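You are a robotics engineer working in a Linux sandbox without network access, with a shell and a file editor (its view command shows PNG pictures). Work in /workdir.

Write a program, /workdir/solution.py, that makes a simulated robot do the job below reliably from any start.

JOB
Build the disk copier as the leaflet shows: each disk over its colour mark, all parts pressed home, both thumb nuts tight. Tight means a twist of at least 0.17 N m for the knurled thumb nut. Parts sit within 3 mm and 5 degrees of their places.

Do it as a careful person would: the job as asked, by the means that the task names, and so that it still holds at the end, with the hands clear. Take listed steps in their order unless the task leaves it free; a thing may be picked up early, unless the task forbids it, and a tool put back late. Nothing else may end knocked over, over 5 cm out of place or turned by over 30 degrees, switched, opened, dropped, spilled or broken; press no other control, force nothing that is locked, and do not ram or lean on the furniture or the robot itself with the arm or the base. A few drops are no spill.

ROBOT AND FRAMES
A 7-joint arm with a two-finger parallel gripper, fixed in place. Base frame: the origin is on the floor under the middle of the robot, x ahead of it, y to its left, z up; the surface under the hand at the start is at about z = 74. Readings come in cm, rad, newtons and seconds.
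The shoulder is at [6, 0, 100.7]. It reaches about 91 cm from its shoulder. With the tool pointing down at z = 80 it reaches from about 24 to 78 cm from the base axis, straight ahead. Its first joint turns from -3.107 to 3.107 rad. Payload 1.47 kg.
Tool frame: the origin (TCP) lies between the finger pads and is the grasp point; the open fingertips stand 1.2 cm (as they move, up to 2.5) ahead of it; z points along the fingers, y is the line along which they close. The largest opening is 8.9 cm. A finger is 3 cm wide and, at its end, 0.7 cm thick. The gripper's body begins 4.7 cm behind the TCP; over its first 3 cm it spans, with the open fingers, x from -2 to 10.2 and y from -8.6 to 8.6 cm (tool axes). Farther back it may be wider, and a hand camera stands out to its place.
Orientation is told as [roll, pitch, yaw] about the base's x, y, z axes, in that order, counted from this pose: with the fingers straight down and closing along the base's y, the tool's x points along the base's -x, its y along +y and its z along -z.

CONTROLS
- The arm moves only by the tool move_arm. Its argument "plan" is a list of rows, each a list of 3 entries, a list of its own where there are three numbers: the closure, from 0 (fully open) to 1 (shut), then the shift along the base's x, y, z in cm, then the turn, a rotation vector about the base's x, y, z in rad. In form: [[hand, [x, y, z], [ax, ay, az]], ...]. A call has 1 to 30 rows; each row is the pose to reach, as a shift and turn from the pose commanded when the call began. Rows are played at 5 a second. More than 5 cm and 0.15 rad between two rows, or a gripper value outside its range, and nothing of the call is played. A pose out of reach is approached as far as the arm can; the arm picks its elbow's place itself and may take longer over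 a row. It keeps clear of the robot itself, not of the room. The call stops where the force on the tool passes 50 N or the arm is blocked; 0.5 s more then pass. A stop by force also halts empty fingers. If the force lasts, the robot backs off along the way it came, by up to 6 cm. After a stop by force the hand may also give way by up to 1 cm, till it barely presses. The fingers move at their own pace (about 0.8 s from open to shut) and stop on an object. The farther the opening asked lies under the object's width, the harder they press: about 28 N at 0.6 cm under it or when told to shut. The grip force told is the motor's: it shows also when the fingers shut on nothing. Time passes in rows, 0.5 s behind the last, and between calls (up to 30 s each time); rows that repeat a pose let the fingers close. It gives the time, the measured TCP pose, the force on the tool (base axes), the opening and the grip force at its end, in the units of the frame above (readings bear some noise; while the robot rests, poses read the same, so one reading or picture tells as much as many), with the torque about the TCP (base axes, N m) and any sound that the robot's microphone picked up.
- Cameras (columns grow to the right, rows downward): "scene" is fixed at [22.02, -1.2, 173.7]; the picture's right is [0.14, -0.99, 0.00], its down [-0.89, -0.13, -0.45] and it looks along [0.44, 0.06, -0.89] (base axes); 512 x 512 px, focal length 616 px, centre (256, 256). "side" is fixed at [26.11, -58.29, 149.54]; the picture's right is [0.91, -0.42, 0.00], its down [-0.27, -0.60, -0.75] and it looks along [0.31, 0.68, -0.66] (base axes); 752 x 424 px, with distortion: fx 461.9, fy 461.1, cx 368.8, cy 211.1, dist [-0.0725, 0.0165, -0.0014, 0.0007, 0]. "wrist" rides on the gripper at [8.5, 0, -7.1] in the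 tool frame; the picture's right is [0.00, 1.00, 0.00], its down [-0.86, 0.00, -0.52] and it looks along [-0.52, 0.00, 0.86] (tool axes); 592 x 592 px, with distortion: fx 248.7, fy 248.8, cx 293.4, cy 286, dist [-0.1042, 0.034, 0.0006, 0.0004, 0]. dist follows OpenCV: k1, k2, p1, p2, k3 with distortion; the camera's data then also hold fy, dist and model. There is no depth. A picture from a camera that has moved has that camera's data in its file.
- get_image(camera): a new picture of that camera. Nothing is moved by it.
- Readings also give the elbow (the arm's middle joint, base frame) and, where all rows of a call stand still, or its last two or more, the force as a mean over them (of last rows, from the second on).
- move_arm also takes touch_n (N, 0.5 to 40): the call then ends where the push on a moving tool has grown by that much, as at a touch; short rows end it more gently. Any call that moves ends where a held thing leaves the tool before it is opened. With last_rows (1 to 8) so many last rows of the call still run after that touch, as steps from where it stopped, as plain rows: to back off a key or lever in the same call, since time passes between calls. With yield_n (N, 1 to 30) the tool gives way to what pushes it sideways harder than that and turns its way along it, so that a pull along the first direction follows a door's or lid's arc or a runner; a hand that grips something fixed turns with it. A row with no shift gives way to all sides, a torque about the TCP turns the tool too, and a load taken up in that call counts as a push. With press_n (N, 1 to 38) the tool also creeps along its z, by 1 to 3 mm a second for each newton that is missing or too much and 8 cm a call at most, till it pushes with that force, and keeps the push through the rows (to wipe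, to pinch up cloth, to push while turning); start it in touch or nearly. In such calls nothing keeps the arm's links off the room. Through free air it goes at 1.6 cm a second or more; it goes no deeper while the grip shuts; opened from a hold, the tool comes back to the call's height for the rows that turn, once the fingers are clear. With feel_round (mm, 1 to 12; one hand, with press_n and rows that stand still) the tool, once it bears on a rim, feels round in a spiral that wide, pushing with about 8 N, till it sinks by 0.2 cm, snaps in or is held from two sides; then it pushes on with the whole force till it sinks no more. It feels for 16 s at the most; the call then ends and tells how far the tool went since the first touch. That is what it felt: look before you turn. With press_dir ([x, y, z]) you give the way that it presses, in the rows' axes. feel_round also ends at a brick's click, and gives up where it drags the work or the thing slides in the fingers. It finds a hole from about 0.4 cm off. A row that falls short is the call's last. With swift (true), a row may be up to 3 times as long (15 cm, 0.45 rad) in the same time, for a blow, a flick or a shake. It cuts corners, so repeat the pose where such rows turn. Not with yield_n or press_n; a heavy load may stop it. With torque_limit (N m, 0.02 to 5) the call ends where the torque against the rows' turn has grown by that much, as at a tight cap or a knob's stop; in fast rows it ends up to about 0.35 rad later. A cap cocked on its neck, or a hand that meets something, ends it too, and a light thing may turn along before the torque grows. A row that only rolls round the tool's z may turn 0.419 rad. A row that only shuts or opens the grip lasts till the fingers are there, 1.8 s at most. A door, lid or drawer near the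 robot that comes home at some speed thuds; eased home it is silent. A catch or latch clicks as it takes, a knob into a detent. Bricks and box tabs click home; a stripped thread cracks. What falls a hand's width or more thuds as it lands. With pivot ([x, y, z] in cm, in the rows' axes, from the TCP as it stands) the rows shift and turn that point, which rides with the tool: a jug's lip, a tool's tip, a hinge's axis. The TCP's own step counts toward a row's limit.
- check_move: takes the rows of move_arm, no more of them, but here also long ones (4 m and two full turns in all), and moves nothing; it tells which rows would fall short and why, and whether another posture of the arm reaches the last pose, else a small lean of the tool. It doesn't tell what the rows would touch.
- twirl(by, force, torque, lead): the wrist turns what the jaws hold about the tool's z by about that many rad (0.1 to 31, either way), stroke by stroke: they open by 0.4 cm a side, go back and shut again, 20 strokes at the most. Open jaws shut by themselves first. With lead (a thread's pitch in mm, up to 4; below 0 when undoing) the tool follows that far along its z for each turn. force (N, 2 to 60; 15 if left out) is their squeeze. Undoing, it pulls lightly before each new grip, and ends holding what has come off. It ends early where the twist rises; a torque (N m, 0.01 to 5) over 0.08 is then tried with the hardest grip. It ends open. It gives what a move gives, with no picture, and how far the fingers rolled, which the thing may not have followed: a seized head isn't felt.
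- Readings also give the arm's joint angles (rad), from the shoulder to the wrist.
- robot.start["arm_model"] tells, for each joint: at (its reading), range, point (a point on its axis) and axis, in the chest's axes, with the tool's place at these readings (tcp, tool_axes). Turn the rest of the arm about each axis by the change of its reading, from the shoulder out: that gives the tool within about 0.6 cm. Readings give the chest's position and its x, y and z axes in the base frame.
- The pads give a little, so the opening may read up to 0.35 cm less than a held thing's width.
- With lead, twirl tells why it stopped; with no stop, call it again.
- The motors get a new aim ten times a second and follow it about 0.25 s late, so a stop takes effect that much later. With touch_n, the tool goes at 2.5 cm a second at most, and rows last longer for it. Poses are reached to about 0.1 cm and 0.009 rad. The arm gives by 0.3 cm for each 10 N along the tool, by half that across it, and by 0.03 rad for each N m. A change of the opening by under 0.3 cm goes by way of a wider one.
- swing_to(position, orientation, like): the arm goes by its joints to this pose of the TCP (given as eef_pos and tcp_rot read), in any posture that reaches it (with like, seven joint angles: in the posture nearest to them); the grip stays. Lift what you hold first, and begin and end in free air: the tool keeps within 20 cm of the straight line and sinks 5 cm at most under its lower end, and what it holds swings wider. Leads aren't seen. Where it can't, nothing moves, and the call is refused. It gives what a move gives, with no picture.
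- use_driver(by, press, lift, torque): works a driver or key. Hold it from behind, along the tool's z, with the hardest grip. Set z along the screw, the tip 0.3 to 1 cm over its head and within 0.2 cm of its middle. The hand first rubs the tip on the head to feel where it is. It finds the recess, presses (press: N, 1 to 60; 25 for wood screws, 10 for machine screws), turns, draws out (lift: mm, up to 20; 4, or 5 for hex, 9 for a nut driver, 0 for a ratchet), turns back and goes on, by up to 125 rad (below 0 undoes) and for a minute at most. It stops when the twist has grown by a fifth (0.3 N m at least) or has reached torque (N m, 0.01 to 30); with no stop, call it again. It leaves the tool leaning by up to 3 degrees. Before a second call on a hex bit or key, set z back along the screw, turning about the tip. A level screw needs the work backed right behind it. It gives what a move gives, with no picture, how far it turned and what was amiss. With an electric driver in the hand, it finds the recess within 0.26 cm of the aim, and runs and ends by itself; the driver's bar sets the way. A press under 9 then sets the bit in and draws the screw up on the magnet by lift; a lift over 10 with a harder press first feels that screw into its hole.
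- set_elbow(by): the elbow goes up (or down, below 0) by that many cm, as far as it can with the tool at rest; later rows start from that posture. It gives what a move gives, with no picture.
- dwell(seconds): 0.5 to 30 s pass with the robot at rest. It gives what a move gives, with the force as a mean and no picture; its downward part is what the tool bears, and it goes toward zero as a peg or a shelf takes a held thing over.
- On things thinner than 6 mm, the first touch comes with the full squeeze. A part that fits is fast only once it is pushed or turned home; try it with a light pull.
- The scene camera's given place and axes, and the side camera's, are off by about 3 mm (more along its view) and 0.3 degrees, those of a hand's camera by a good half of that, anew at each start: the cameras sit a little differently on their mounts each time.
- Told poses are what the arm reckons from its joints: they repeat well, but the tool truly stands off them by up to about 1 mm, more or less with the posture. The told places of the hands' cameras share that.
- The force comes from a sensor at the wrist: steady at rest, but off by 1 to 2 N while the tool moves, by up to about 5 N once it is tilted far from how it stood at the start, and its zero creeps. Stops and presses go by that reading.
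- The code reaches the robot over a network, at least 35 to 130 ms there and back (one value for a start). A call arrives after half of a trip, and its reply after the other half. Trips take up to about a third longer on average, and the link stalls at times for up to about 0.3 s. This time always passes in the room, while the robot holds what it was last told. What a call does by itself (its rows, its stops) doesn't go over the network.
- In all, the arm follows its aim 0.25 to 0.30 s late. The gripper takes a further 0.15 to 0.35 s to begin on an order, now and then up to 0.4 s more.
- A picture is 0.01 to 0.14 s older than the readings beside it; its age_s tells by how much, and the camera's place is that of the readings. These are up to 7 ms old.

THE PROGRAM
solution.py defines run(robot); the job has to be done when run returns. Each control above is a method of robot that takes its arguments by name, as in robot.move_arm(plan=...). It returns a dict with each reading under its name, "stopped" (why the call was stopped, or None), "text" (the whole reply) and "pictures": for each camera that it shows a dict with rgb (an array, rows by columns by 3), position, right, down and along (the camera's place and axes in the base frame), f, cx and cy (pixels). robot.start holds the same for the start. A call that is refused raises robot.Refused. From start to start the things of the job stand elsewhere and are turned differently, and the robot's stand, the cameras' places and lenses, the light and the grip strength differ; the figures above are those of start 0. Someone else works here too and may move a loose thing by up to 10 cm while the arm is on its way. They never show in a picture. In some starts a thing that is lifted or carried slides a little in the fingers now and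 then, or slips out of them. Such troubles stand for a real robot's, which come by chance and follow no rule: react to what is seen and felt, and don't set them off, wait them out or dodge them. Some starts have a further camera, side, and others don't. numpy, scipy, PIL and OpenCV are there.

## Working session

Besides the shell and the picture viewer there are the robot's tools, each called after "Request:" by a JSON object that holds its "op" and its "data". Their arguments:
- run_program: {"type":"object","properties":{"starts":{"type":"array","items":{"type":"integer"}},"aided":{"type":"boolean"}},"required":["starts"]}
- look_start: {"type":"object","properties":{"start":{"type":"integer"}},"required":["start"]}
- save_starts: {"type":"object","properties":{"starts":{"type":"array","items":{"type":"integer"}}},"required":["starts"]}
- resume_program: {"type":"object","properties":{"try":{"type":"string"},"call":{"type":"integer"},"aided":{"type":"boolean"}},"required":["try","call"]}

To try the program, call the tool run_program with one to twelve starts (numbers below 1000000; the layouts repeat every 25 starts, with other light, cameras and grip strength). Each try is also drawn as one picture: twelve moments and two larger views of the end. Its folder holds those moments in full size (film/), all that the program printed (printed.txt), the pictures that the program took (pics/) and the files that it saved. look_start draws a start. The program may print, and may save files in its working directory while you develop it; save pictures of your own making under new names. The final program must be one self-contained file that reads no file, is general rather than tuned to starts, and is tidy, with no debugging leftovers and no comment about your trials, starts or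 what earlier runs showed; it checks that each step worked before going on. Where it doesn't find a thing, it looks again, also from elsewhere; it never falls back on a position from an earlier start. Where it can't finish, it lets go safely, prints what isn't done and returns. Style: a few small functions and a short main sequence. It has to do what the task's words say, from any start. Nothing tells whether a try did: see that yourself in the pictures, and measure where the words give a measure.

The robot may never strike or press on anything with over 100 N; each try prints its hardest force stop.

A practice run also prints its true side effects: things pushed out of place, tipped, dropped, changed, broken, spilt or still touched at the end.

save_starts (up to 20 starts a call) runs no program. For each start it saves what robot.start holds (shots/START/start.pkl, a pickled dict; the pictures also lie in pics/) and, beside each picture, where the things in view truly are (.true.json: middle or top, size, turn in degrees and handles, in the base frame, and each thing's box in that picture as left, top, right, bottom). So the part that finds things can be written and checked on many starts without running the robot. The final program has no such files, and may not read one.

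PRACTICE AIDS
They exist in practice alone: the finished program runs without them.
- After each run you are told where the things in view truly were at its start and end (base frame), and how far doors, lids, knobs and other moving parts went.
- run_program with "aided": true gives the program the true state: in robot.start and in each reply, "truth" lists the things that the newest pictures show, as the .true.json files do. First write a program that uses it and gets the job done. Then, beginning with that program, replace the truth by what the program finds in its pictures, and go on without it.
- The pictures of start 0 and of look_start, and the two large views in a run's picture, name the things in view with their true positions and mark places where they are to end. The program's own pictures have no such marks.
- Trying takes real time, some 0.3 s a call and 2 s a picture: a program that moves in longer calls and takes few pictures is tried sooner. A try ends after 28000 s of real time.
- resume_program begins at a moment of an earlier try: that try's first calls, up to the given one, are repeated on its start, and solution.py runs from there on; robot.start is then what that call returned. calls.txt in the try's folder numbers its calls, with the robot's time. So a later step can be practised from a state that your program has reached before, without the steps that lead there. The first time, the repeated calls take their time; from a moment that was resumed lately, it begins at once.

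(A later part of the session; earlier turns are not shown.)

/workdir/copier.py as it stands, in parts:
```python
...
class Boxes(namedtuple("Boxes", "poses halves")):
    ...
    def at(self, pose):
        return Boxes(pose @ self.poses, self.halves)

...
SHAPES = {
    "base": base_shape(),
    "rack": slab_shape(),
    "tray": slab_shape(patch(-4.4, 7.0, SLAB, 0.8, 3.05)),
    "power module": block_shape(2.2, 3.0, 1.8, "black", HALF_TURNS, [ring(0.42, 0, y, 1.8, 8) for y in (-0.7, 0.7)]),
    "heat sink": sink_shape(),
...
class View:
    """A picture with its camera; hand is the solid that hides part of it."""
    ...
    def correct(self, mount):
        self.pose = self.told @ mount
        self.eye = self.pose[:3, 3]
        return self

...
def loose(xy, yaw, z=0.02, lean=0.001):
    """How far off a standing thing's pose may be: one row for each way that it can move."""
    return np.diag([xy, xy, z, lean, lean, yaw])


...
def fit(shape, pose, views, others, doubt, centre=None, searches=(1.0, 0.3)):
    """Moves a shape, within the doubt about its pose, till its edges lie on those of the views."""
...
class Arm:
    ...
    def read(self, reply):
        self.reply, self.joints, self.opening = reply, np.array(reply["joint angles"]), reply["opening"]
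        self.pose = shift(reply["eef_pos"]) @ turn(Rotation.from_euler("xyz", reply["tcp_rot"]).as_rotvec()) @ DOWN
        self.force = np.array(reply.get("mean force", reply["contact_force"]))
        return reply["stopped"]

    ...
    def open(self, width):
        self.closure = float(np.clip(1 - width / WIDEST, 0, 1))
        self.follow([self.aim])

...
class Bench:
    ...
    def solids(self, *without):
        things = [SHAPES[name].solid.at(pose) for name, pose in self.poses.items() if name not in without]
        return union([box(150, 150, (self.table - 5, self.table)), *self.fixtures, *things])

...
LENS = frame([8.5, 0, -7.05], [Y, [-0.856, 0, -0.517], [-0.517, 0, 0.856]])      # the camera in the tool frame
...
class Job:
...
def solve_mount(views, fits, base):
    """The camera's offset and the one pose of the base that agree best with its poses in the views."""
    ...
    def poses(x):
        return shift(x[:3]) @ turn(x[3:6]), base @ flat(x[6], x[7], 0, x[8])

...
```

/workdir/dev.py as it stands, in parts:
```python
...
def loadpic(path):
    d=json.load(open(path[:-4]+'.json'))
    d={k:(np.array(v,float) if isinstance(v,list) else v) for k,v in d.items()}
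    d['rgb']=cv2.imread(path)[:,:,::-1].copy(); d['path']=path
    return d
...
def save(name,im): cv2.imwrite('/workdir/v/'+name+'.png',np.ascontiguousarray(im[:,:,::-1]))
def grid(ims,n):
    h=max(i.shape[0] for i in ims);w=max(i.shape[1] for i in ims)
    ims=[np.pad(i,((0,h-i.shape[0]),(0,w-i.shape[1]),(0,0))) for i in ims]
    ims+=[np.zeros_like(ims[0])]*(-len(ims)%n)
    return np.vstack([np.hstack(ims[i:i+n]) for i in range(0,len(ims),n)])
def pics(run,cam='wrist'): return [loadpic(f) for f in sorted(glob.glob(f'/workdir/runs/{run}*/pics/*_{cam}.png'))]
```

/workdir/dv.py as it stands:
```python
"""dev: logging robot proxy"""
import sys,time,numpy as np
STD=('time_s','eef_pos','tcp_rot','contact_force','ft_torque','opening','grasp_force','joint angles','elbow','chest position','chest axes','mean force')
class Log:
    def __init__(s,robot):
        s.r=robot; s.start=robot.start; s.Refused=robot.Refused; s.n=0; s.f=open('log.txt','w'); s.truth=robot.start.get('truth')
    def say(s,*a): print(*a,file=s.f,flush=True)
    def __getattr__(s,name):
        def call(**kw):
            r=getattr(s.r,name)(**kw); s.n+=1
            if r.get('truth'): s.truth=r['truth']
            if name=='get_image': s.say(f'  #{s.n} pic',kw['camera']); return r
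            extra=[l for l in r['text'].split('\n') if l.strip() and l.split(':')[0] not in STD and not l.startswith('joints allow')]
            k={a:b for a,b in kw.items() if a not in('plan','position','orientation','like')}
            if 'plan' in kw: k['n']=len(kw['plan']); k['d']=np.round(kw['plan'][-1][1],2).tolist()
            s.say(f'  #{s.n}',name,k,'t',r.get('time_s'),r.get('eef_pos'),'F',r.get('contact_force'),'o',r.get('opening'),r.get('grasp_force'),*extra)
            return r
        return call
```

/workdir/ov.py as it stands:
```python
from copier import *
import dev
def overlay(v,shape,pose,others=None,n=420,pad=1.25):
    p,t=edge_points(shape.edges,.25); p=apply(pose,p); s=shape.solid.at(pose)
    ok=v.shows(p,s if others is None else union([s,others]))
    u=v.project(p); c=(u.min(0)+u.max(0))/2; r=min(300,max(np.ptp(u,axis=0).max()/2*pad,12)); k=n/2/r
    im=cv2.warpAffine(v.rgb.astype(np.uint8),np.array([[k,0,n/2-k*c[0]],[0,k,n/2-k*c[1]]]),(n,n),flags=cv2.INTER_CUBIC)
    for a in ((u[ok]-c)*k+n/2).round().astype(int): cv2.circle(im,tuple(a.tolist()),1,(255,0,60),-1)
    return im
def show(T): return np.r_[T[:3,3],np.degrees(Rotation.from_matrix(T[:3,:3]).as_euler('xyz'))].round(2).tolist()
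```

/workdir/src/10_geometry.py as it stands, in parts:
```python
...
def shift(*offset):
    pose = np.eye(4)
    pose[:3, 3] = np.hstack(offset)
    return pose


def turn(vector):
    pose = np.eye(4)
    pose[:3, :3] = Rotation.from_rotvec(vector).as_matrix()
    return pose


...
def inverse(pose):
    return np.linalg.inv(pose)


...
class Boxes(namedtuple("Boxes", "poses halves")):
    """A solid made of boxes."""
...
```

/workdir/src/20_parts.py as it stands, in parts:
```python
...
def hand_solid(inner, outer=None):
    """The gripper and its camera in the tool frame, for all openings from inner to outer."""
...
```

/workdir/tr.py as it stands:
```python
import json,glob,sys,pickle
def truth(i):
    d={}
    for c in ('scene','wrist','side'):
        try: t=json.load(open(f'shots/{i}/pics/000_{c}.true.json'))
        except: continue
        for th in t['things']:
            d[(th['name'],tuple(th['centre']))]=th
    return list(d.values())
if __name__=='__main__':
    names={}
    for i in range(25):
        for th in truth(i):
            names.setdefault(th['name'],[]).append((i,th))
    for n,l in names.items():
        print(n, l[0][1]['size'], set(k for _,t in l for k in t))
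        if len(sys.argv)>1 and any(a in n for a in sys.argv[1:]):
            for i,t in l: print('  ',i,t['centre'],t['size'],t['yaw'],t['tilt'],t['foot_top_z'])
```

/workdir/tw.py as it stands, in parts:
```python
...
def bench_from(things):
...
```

```bash
cd /workdir; head -12 runs/008_start7/calls.txt; cat >> dev.py <<'EOF'
def logpics(run):
    """call number in log.txt -> picture path"""
    d=glob.glob(f'/workdir/runs/{run}*')[0]
    ns=[int(l.split()[0][1:]) for l in open(d+'/log.txt') if ' pic ' in l and l.startswith('  #')]
    fs=sorted((f for f in glob.glob(d+'/pics/*.png') if not f.split('/')[-1].startswith('000')),key=lambda f:int(f.split('/')[-1].split('_')[0]))
    return dict(zip(ns,fs))
def sheet(run,ns,n=3,crop=(120,470,120,470),k=1.7,name='a'):
    L=logpics(run); out=[]
    for i in ns:
        im=cv2.resize(loadpic(L[i])['rgb'][crop[0]:crop[1],crop[2]:crop[3]],None,fx=k,fy=k,interpolation=cv2.INTER_CUBIC)
        cv2.putText(im,str(i),(4,18),0,.6,(255,255,0),2); out.append(im)
    save(name,grid(out,n))
EOF
python -c "
import dev; print(list(dev.logpics('008'))); dev.sheet('008',[131,137,140,181,187,190,231,239,253])"
```

```text
1 4.7 s move_arm
2 9.3 s move_arm
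3 10.7 s move_arm
4 11.9 s swing_to
5 11.9 s get_image
6 15.3 s move_arm
7 16.4 s swing_to
8 16.4 s get_image
9 20.6 s move_arm
10 22.4 s swing_to
11 22.5 s get_image
12 25.5 s move_arm
[5, 8, 11, 14, 19, 21, 26, 28, 30, 36, 39, 44, 46, 51, 54, 56, 62, 65, 69, 71, 76, 78, 80, 86, 89, 94, 96, 101, 103, 105, 111, 114, 119, 121, 126, 129, 131, 137, 140, 144, 146, 151, 154, 156, 162, 165, 169, 171, 176, 179, 181, 187, 190, 194, 196, 201, 203, 205, 211, 214, 217, 219, 224, 228, 230, 236, 239, 242, 244, 249, 251, 253, 259, 262, 274, 276, 281, 284, 286, 291, 294, 303]Traceback (most recent call last):
  File "<string>", line 2, in <module>
    import dev; print(list(dev.logpics('008'))); dev.sheet('008',[131,137,140,181,187,190,231,239,253])
                                                 ~~~~~~~~~^^^^^^^^^^^^^^^^^^^^^^^^^^^^^^^^^^^^^^^^^^^^^
  File "/workdir/dev.py", line 61, in sheet
    im=cv2.resize(loadpic(L[i])['rgb'][crop[0]:crop[1],crop[2]:crop[3]],None,fx=k,fy=k,interpolation=cv2.INTER_CUBIC)
                          ~^^^
KeyError: 231
```

```bash
cd /workdir; python -c "
import dev; dev.sheet('008',[131,137,140,181,187,190,230,239,253])"
```

```text
(no output)
```

View /workdir/v/a.png

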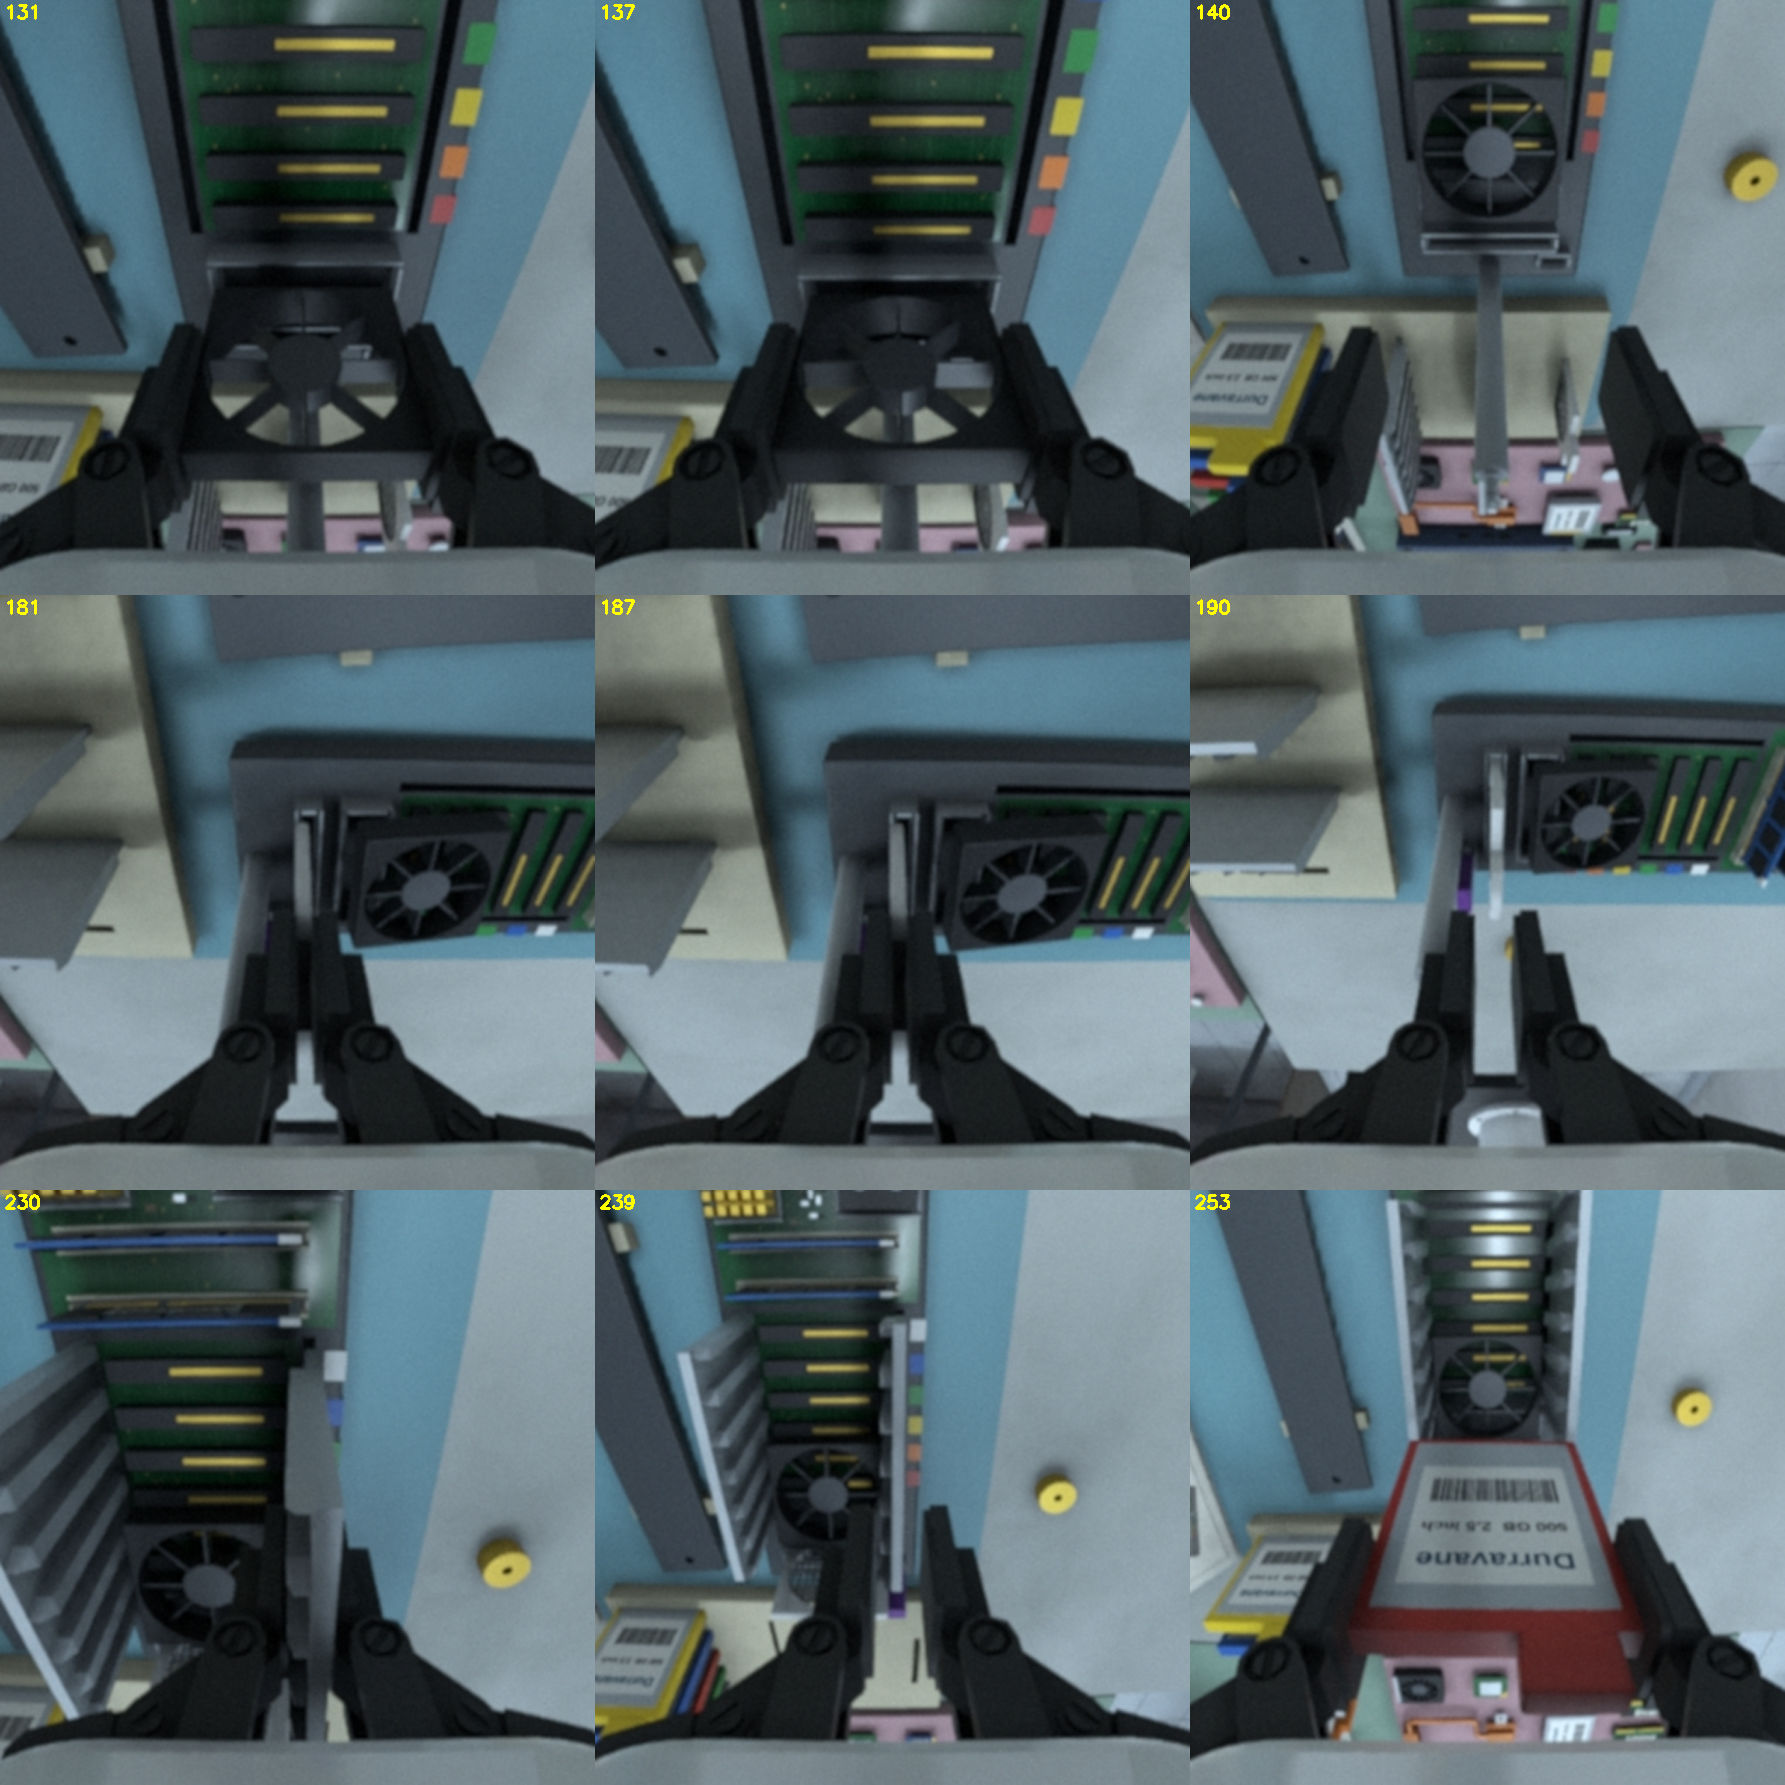

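```bash
cd /workdir; python - <<'EOF'
import dev,cv2,numpy as np
for r in ('003','004','005','006','007'):
    P=dev.pics(r); print(r,len(P))
P=dev.pics('004')+dev.pics('005')
ims=[]
for k,p in enumerate(P):
    im=cv2.resize(p['rgb'],(200,200),interpolation=cv2.INTER_AREA); cv2.putText(im,str(k),(3,14),0,.5,(255,0,0),2); ims.append(im)
dev.save('a',dev.grid(ims,9))
EOF
```

```text
003 1
004 9
005 29
006 17
007 1
```

View /workdir/v/a.png

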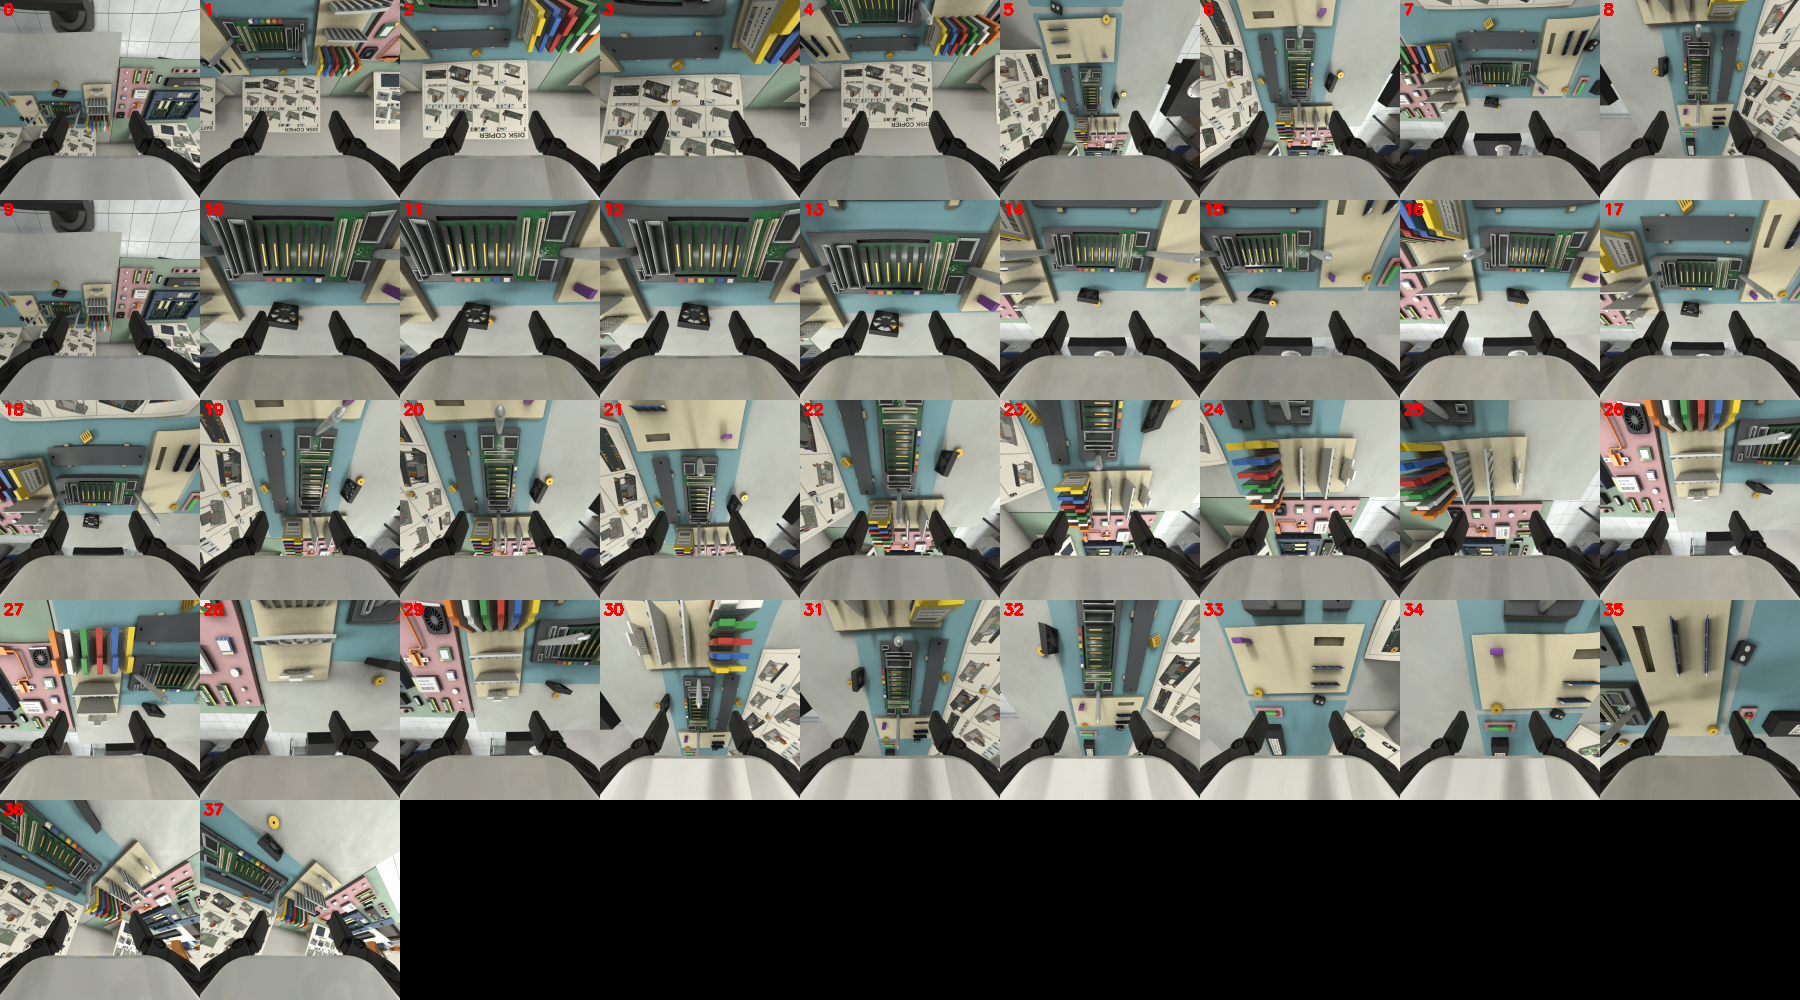

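```bash
cd /workdir; python - <<'EOF'
import dev,cv2,numpy as np
P=dev.pics('006')
ims=[]
for k,p in enumerate(P):
    im=cv2.resize(p['rgb'],(280,280),interpolation=cv2.INTER_AREA); cv2.putText(im,str(k),(3,14),0,.5,(255,0,0),2); ims.append(im)
dev.save('a',dev.grid(ims,6))
EOF
```

```text
(no output)
```

View /workdir/v/a.png

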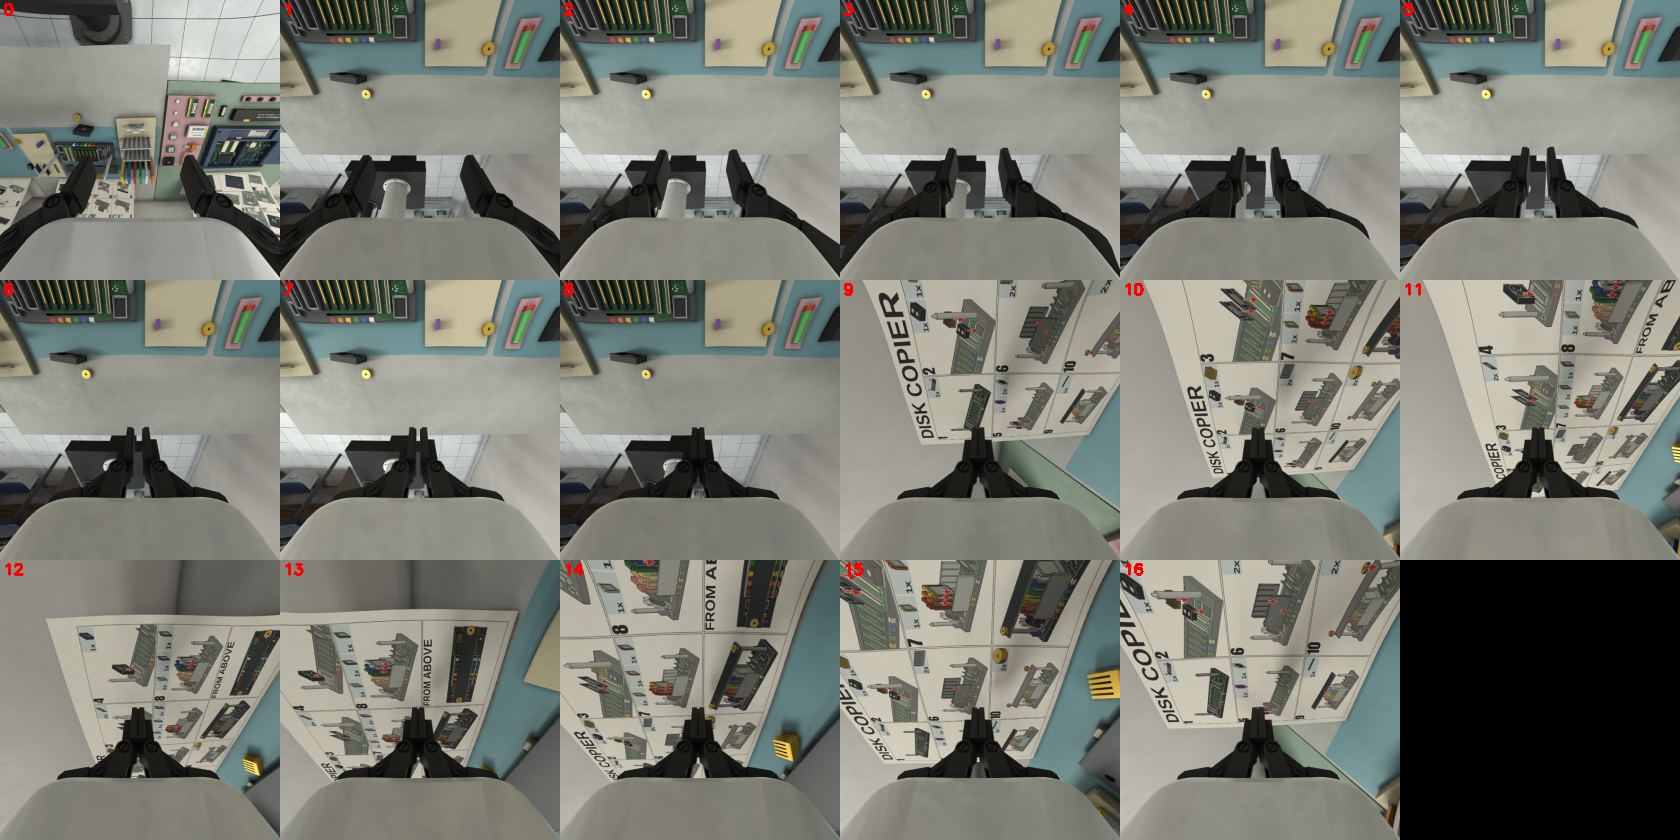

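```bash
cd /workdir; python - <<'EOF'
import dev,cv2,numpy as np
P=dev.pics('006')
def z(k,r0,r1,c0,c1,s): return np.rot90(cv2.resize(P[k]['rgb'][r0:r1,c0:c1],None,fx=s,fy=s,interpolation=cv2.INTER_CUBIC),-1)
ims=[z(11,0,130,170,330,5),z(12,130,290,150,340,4.3),z(15,120,280,230,400,4.6),z(16,200,350,250,400,5)]
dev.save('a',dev.grid(ims,2))
EOF
```

```text
(no output)
```

View /workdir/v/a.png

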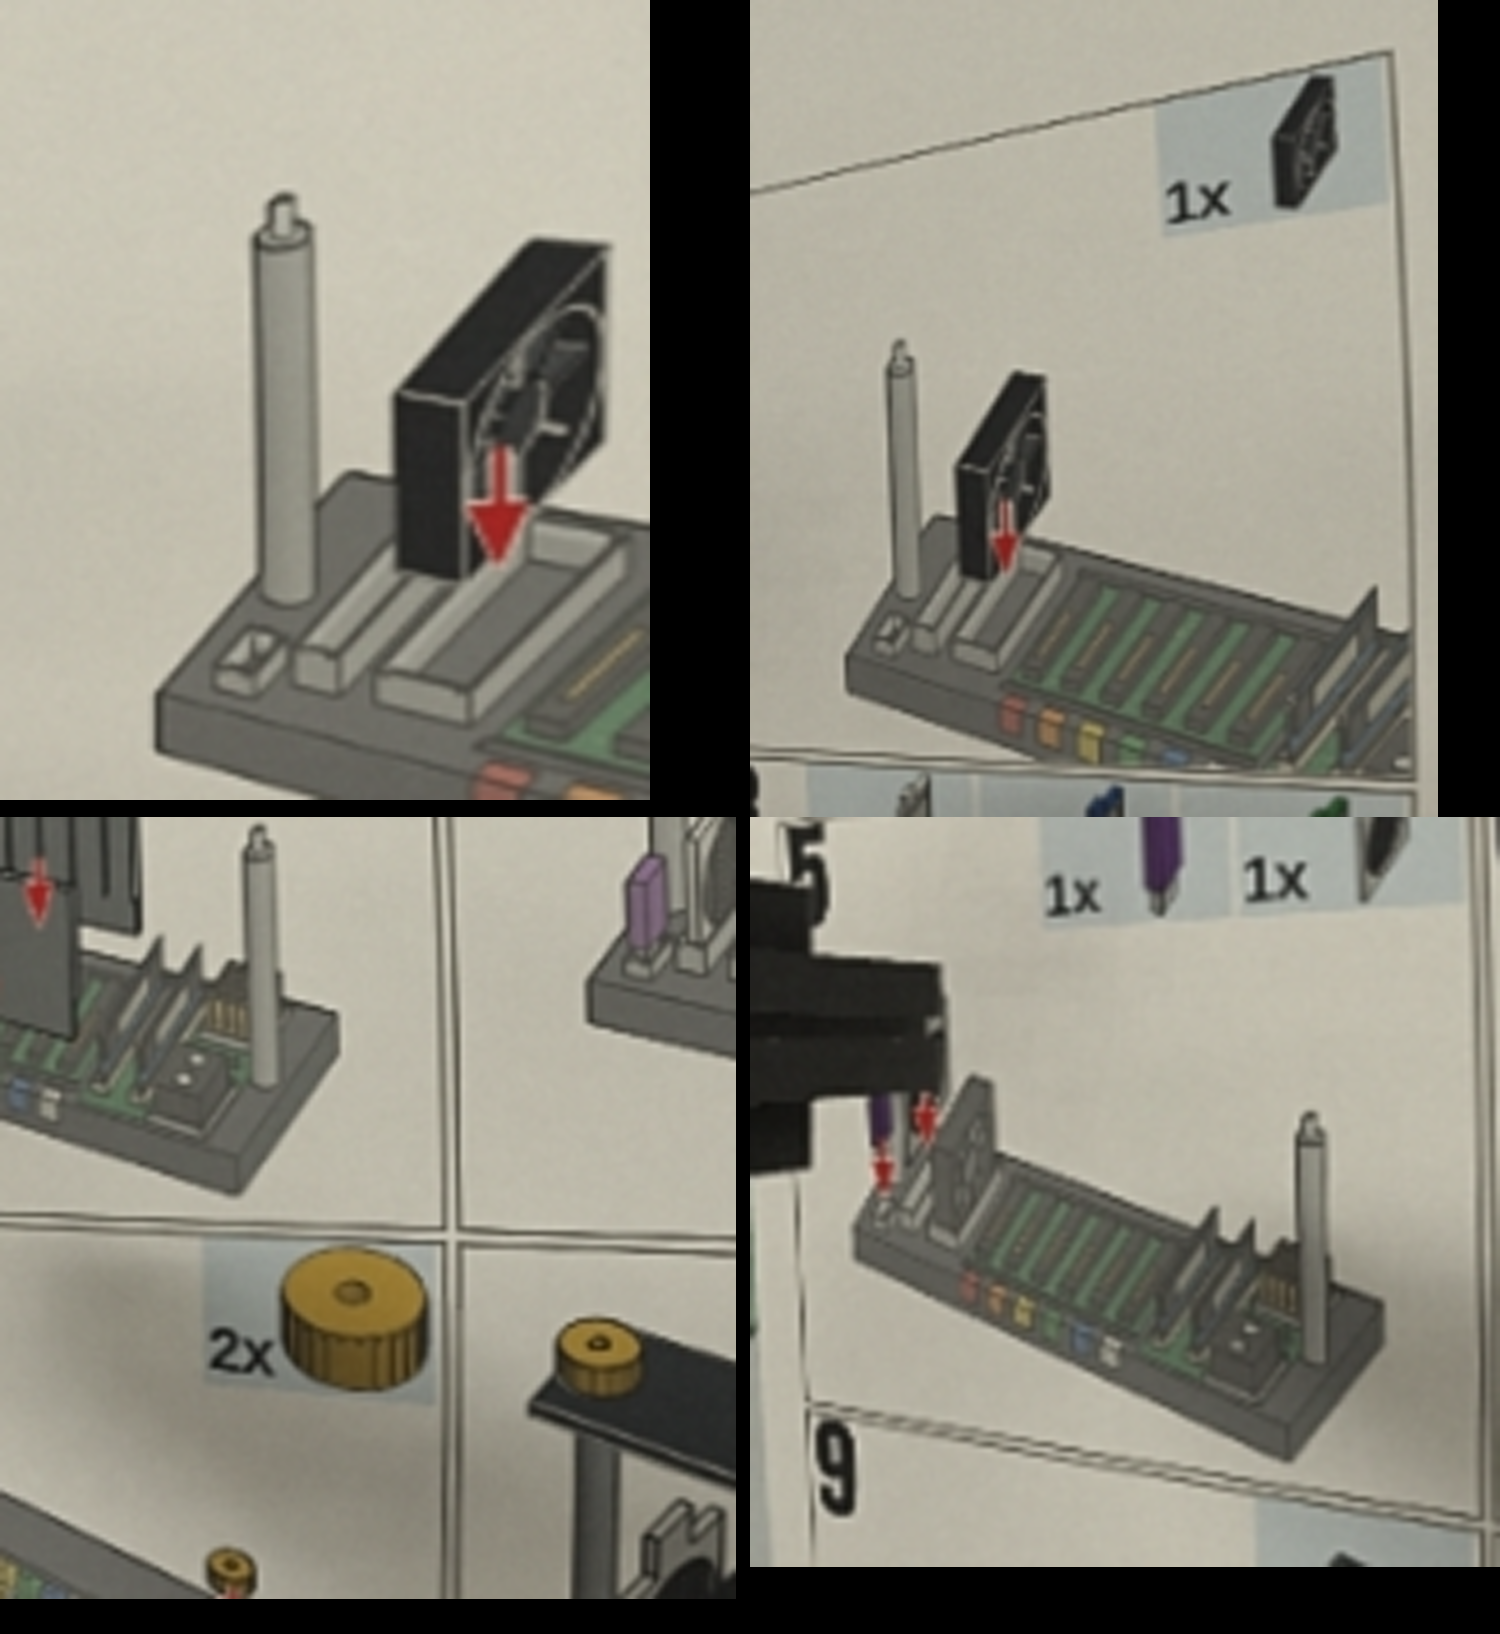

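```bash
cd /workdir
python - <<'EOF'
from ov import *
import re,json
L=dev.logpics('008'); lines={int(l.split()[0][1:]):l for l in open('runs/008_start7/log.txt') if l.startswith('  #')}
print(open(L[19][:-4]+'.json').read())
for n in list(L)[:30]:
    p=dev.loadpic(L[n]); v=View(p); tool=v.told@inverse(LENS)
    prev=json.loads(re.search(r't [\d.]+ (\[.*?\])',lines[n-1]).group(1))
    print(n,lines[n-1].split()[1],(tool[:3,3]-prev).round(2),p.get('age_s'))
EOF
```

```text
{"position": [44.25, -17.24, 87.19], "right": [-0.8982, 0.4396, 0.0026], "down": [0.3438, 0.6989, 0.6273], "along": [0.2739, 0.5643, -0.7788], "f": 248.7, "cx": 293.4, "cy": 286.0, "fy": 248.8, "dist": [-0.1042, 0.034, 0.0006, 0.0004, 0], "model": "radial", "age_s": 0.118}
5 swing_to [0.02 0.04 0.  ] 0.093
8 swing_to [0.02 0.03 0.02] 0.095
11 swing_to [0.01 0.05 0.  ] 0.114
14 swing_to [-0.01  0.06 -0.03] 0.118
19 swing_to [ 0.02  0.02 -0.02] 0.118
21 move_arm [ 0.01  0.02 -0.06] 0.11
26 move_arm [ 0.03 -0.01  0.  ] 0.113
28 move_arm [-0.08  0.05 -0.09] 0.1
30 move_arm [ 0.01  0.04 -0.03] 0.095
36 move_arm [ 0.02 -0.03 -0.  ] 0.118
39 move_arm [0.03 0.02 0.  ] 0.117
44 swing_to [ 0.01  0.04 -0.03] 0.109
46 move_arm [ 0.03  0.03 -0.03] 0.091
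51 move_arm [0.03 0.03 0.  ] 0.089
54 swing_to [-0.01  0.04 -0.04] 0.098
56 move_arm [-0.01  0.01 -0.04] 0.11
62 move_arm [0.   0.04 0.02] 0.114
65 move_arm [0.03 0.03 0.  ] 0.117
69 swing_to [-0.01  0.02 -0.04] 0.092
71 move_arm [-0.    0.03 -0.02] 0.097
76 move_arm [-0.01  0.01  0.01] 0.101
78 move_arm [-0.02  0.04 -0.03] 0.098
80 move_arm [-0.01  0.01 -0.04] 0.095
86 move_arm [ 0.    0.01 -0.  ] 0.115
89 move_arm [-0.03  0.04 -0.05] 0.091
94 swing_to [ 0.02  0.05 -0.02] 0.091
96 move_arm [-0.06  0.07 -0.18] 0.11
101 move_arm [0.03 0.03 0.01] 0.098
103 move_arm [-0.02  0.06 -0.08] 0.092
105 move_arm [-0.01  0.04 -0.05] 0.117
```

```bash
cd /workdir; cat > t4.py <<'EOF'
from ov import *
from tw import *
from tr import truth
L=dev.logpics('008'); b=bench_from(truth(7))
def view(n,o=8.9):
    v=View(dev.loadpic(L[n])); h=hand_solid(o); v.hand=Boxes(h.poses[:-2],h.halves[:-2]).at(v.told@inverse(LENS)); return v
ns=[5,8,11,14,19,28,30,36,39,44,54,56,62,65]
M=shift(-.25,.16,-.43)@turn(np.radians([.06,-.05,.03]))
V=[view(n,8.9 if n<15 else 3).correct(M) for n in ns]
base=b.poses['base']; F=[]
for n,v in zip(ns,V):
    m=fit(SHAPES['base'],base,[v],b.solids('base'),loose(.3,.02,.3,.02)); F.append(m.pose); print(n,show(m.pose),round(m.share,2),m.count)
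for sel in (range(4),range(len(V))):
    for v in V: v.correct(M)
    m,B=solve_mount([V[i] for i in sel],[F[i] for i in sel],base); print(show(m),show(B))
out=[]
for n,v in zip(ns,V):
    v.correct(m); k=fit(SHAPES['base'],B,[v],b.solids('base'),loose(.2,.01,.001,.0001)); print(n,show(inverse(B)@k.pose),round(k.share,2))
    if n in (5,8,11,14): out.append(overlay(v,SHAPES['base'],k.pose,b.solids('base'),n=900,pad=1.05))
dev.save('a',dev.grid(out,2))
EOF
python t4.py
```

```text
5 [56.85, -5.91, 73.96, 0.27, -0.06, -89.83] 0.67 494
8 [56.82, -5.78, 74.37, -0.38, 1.87, -89.85] 0.6 395
11 [56.8, -5.9, 73.9, 0.04, -0.07, -89.92] 0.65 481
14 [56.77, -6.01, 73.8, -0.11, -0.65, -89.73] 0.57 501
19 [56.77, -5.92, 74.02, -0.22, -0.11, -90.07] 0.62 377
28 [56.76, -5.89, 73.88, -0.21, 0.42, -89.91] 0.65 397
30 [56.9, -5.91, 73.94, 0.07, 0.29, -89.77] 0.62 347
36 [56.89, -5.95, 73.99, 0.03, 0.32, -89.85] 0.62 348
39 [56.9, -5.93, 74.01, -0.11, 0.36, -89.92] 0.66 434
44 [56.78, -5.98, 73.91, -0.1, 0.26, -90.14] 0.65 237
54 [56.89, -5.88, 74.13, 0.88, 0.2, -90.2] 0.49 244
56 [56.76, -5.9, 73.85, -0.27, 0.36, -90.17] 0.64 171
62 [56.81, -5.88, 73.97, 0.05, 0.35, -90.13] 0.63 134
65 [56.86, -5.89, 74.09, 0.68, 0.37, -90.24] 0.52 249
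[-0.23, 0.21, -0.49, 0.16, -0.07, -0.0] [56.83, -5.9, 74.0, 0.0, 0.0, -89.85]
[-0.25, 0.15, -0.43, 0.06, -0.03, 0.01] [56.82, -5.94, 74.0, 0.0, 0.0, -89.93]
5 [-0.02, -0.01, -0.0, 0.0, -0.0, 0.08] 0.65
8 [-0.05, 0.02, 0.0, 0.0, 0.0, -0.04] 0.52
11 [0.01, 0.02, -0.0, 0.0, -0.0, 0.02] 0.62
14 [-0.04, 0.04, -0.0, -0.0, -0.0, 0.11] 0.54
19 [-0.02, -0.03, -0.0, -0.0, -0.0, -0.03] 0.62
28 [0.04, -0.14, -0.0, -0.0, -0.0, -0.24] 0.55
30 [0.02, 0.01, -0.0, 0.0, -0.0, 0.02] 0.56
36 [0.03, 0.03, -0.0, 0.0, 0.0, -0.09] 0.58
39 [-0.02, 0.08, 0.0, 0.0, 0.0, -0.03] 0.61
44 [0.08, 0.07, -0.0, 0.0, -0.0, -0.05] 0.53
54 [-0.05, 0.02, -0.0, 0.0, 0.0, -0.15] 0.5
56 [0.04, -0.06, -0.0, -0.0, 0.0, -0.2] 0.53
62 [-0.01, -0.02, -0.0, -0.0, 0.0, -0.19] 0.61
65 [-0.03, 0.0, 0.0, 0.0, 0.0, -0.21] 0.53
```

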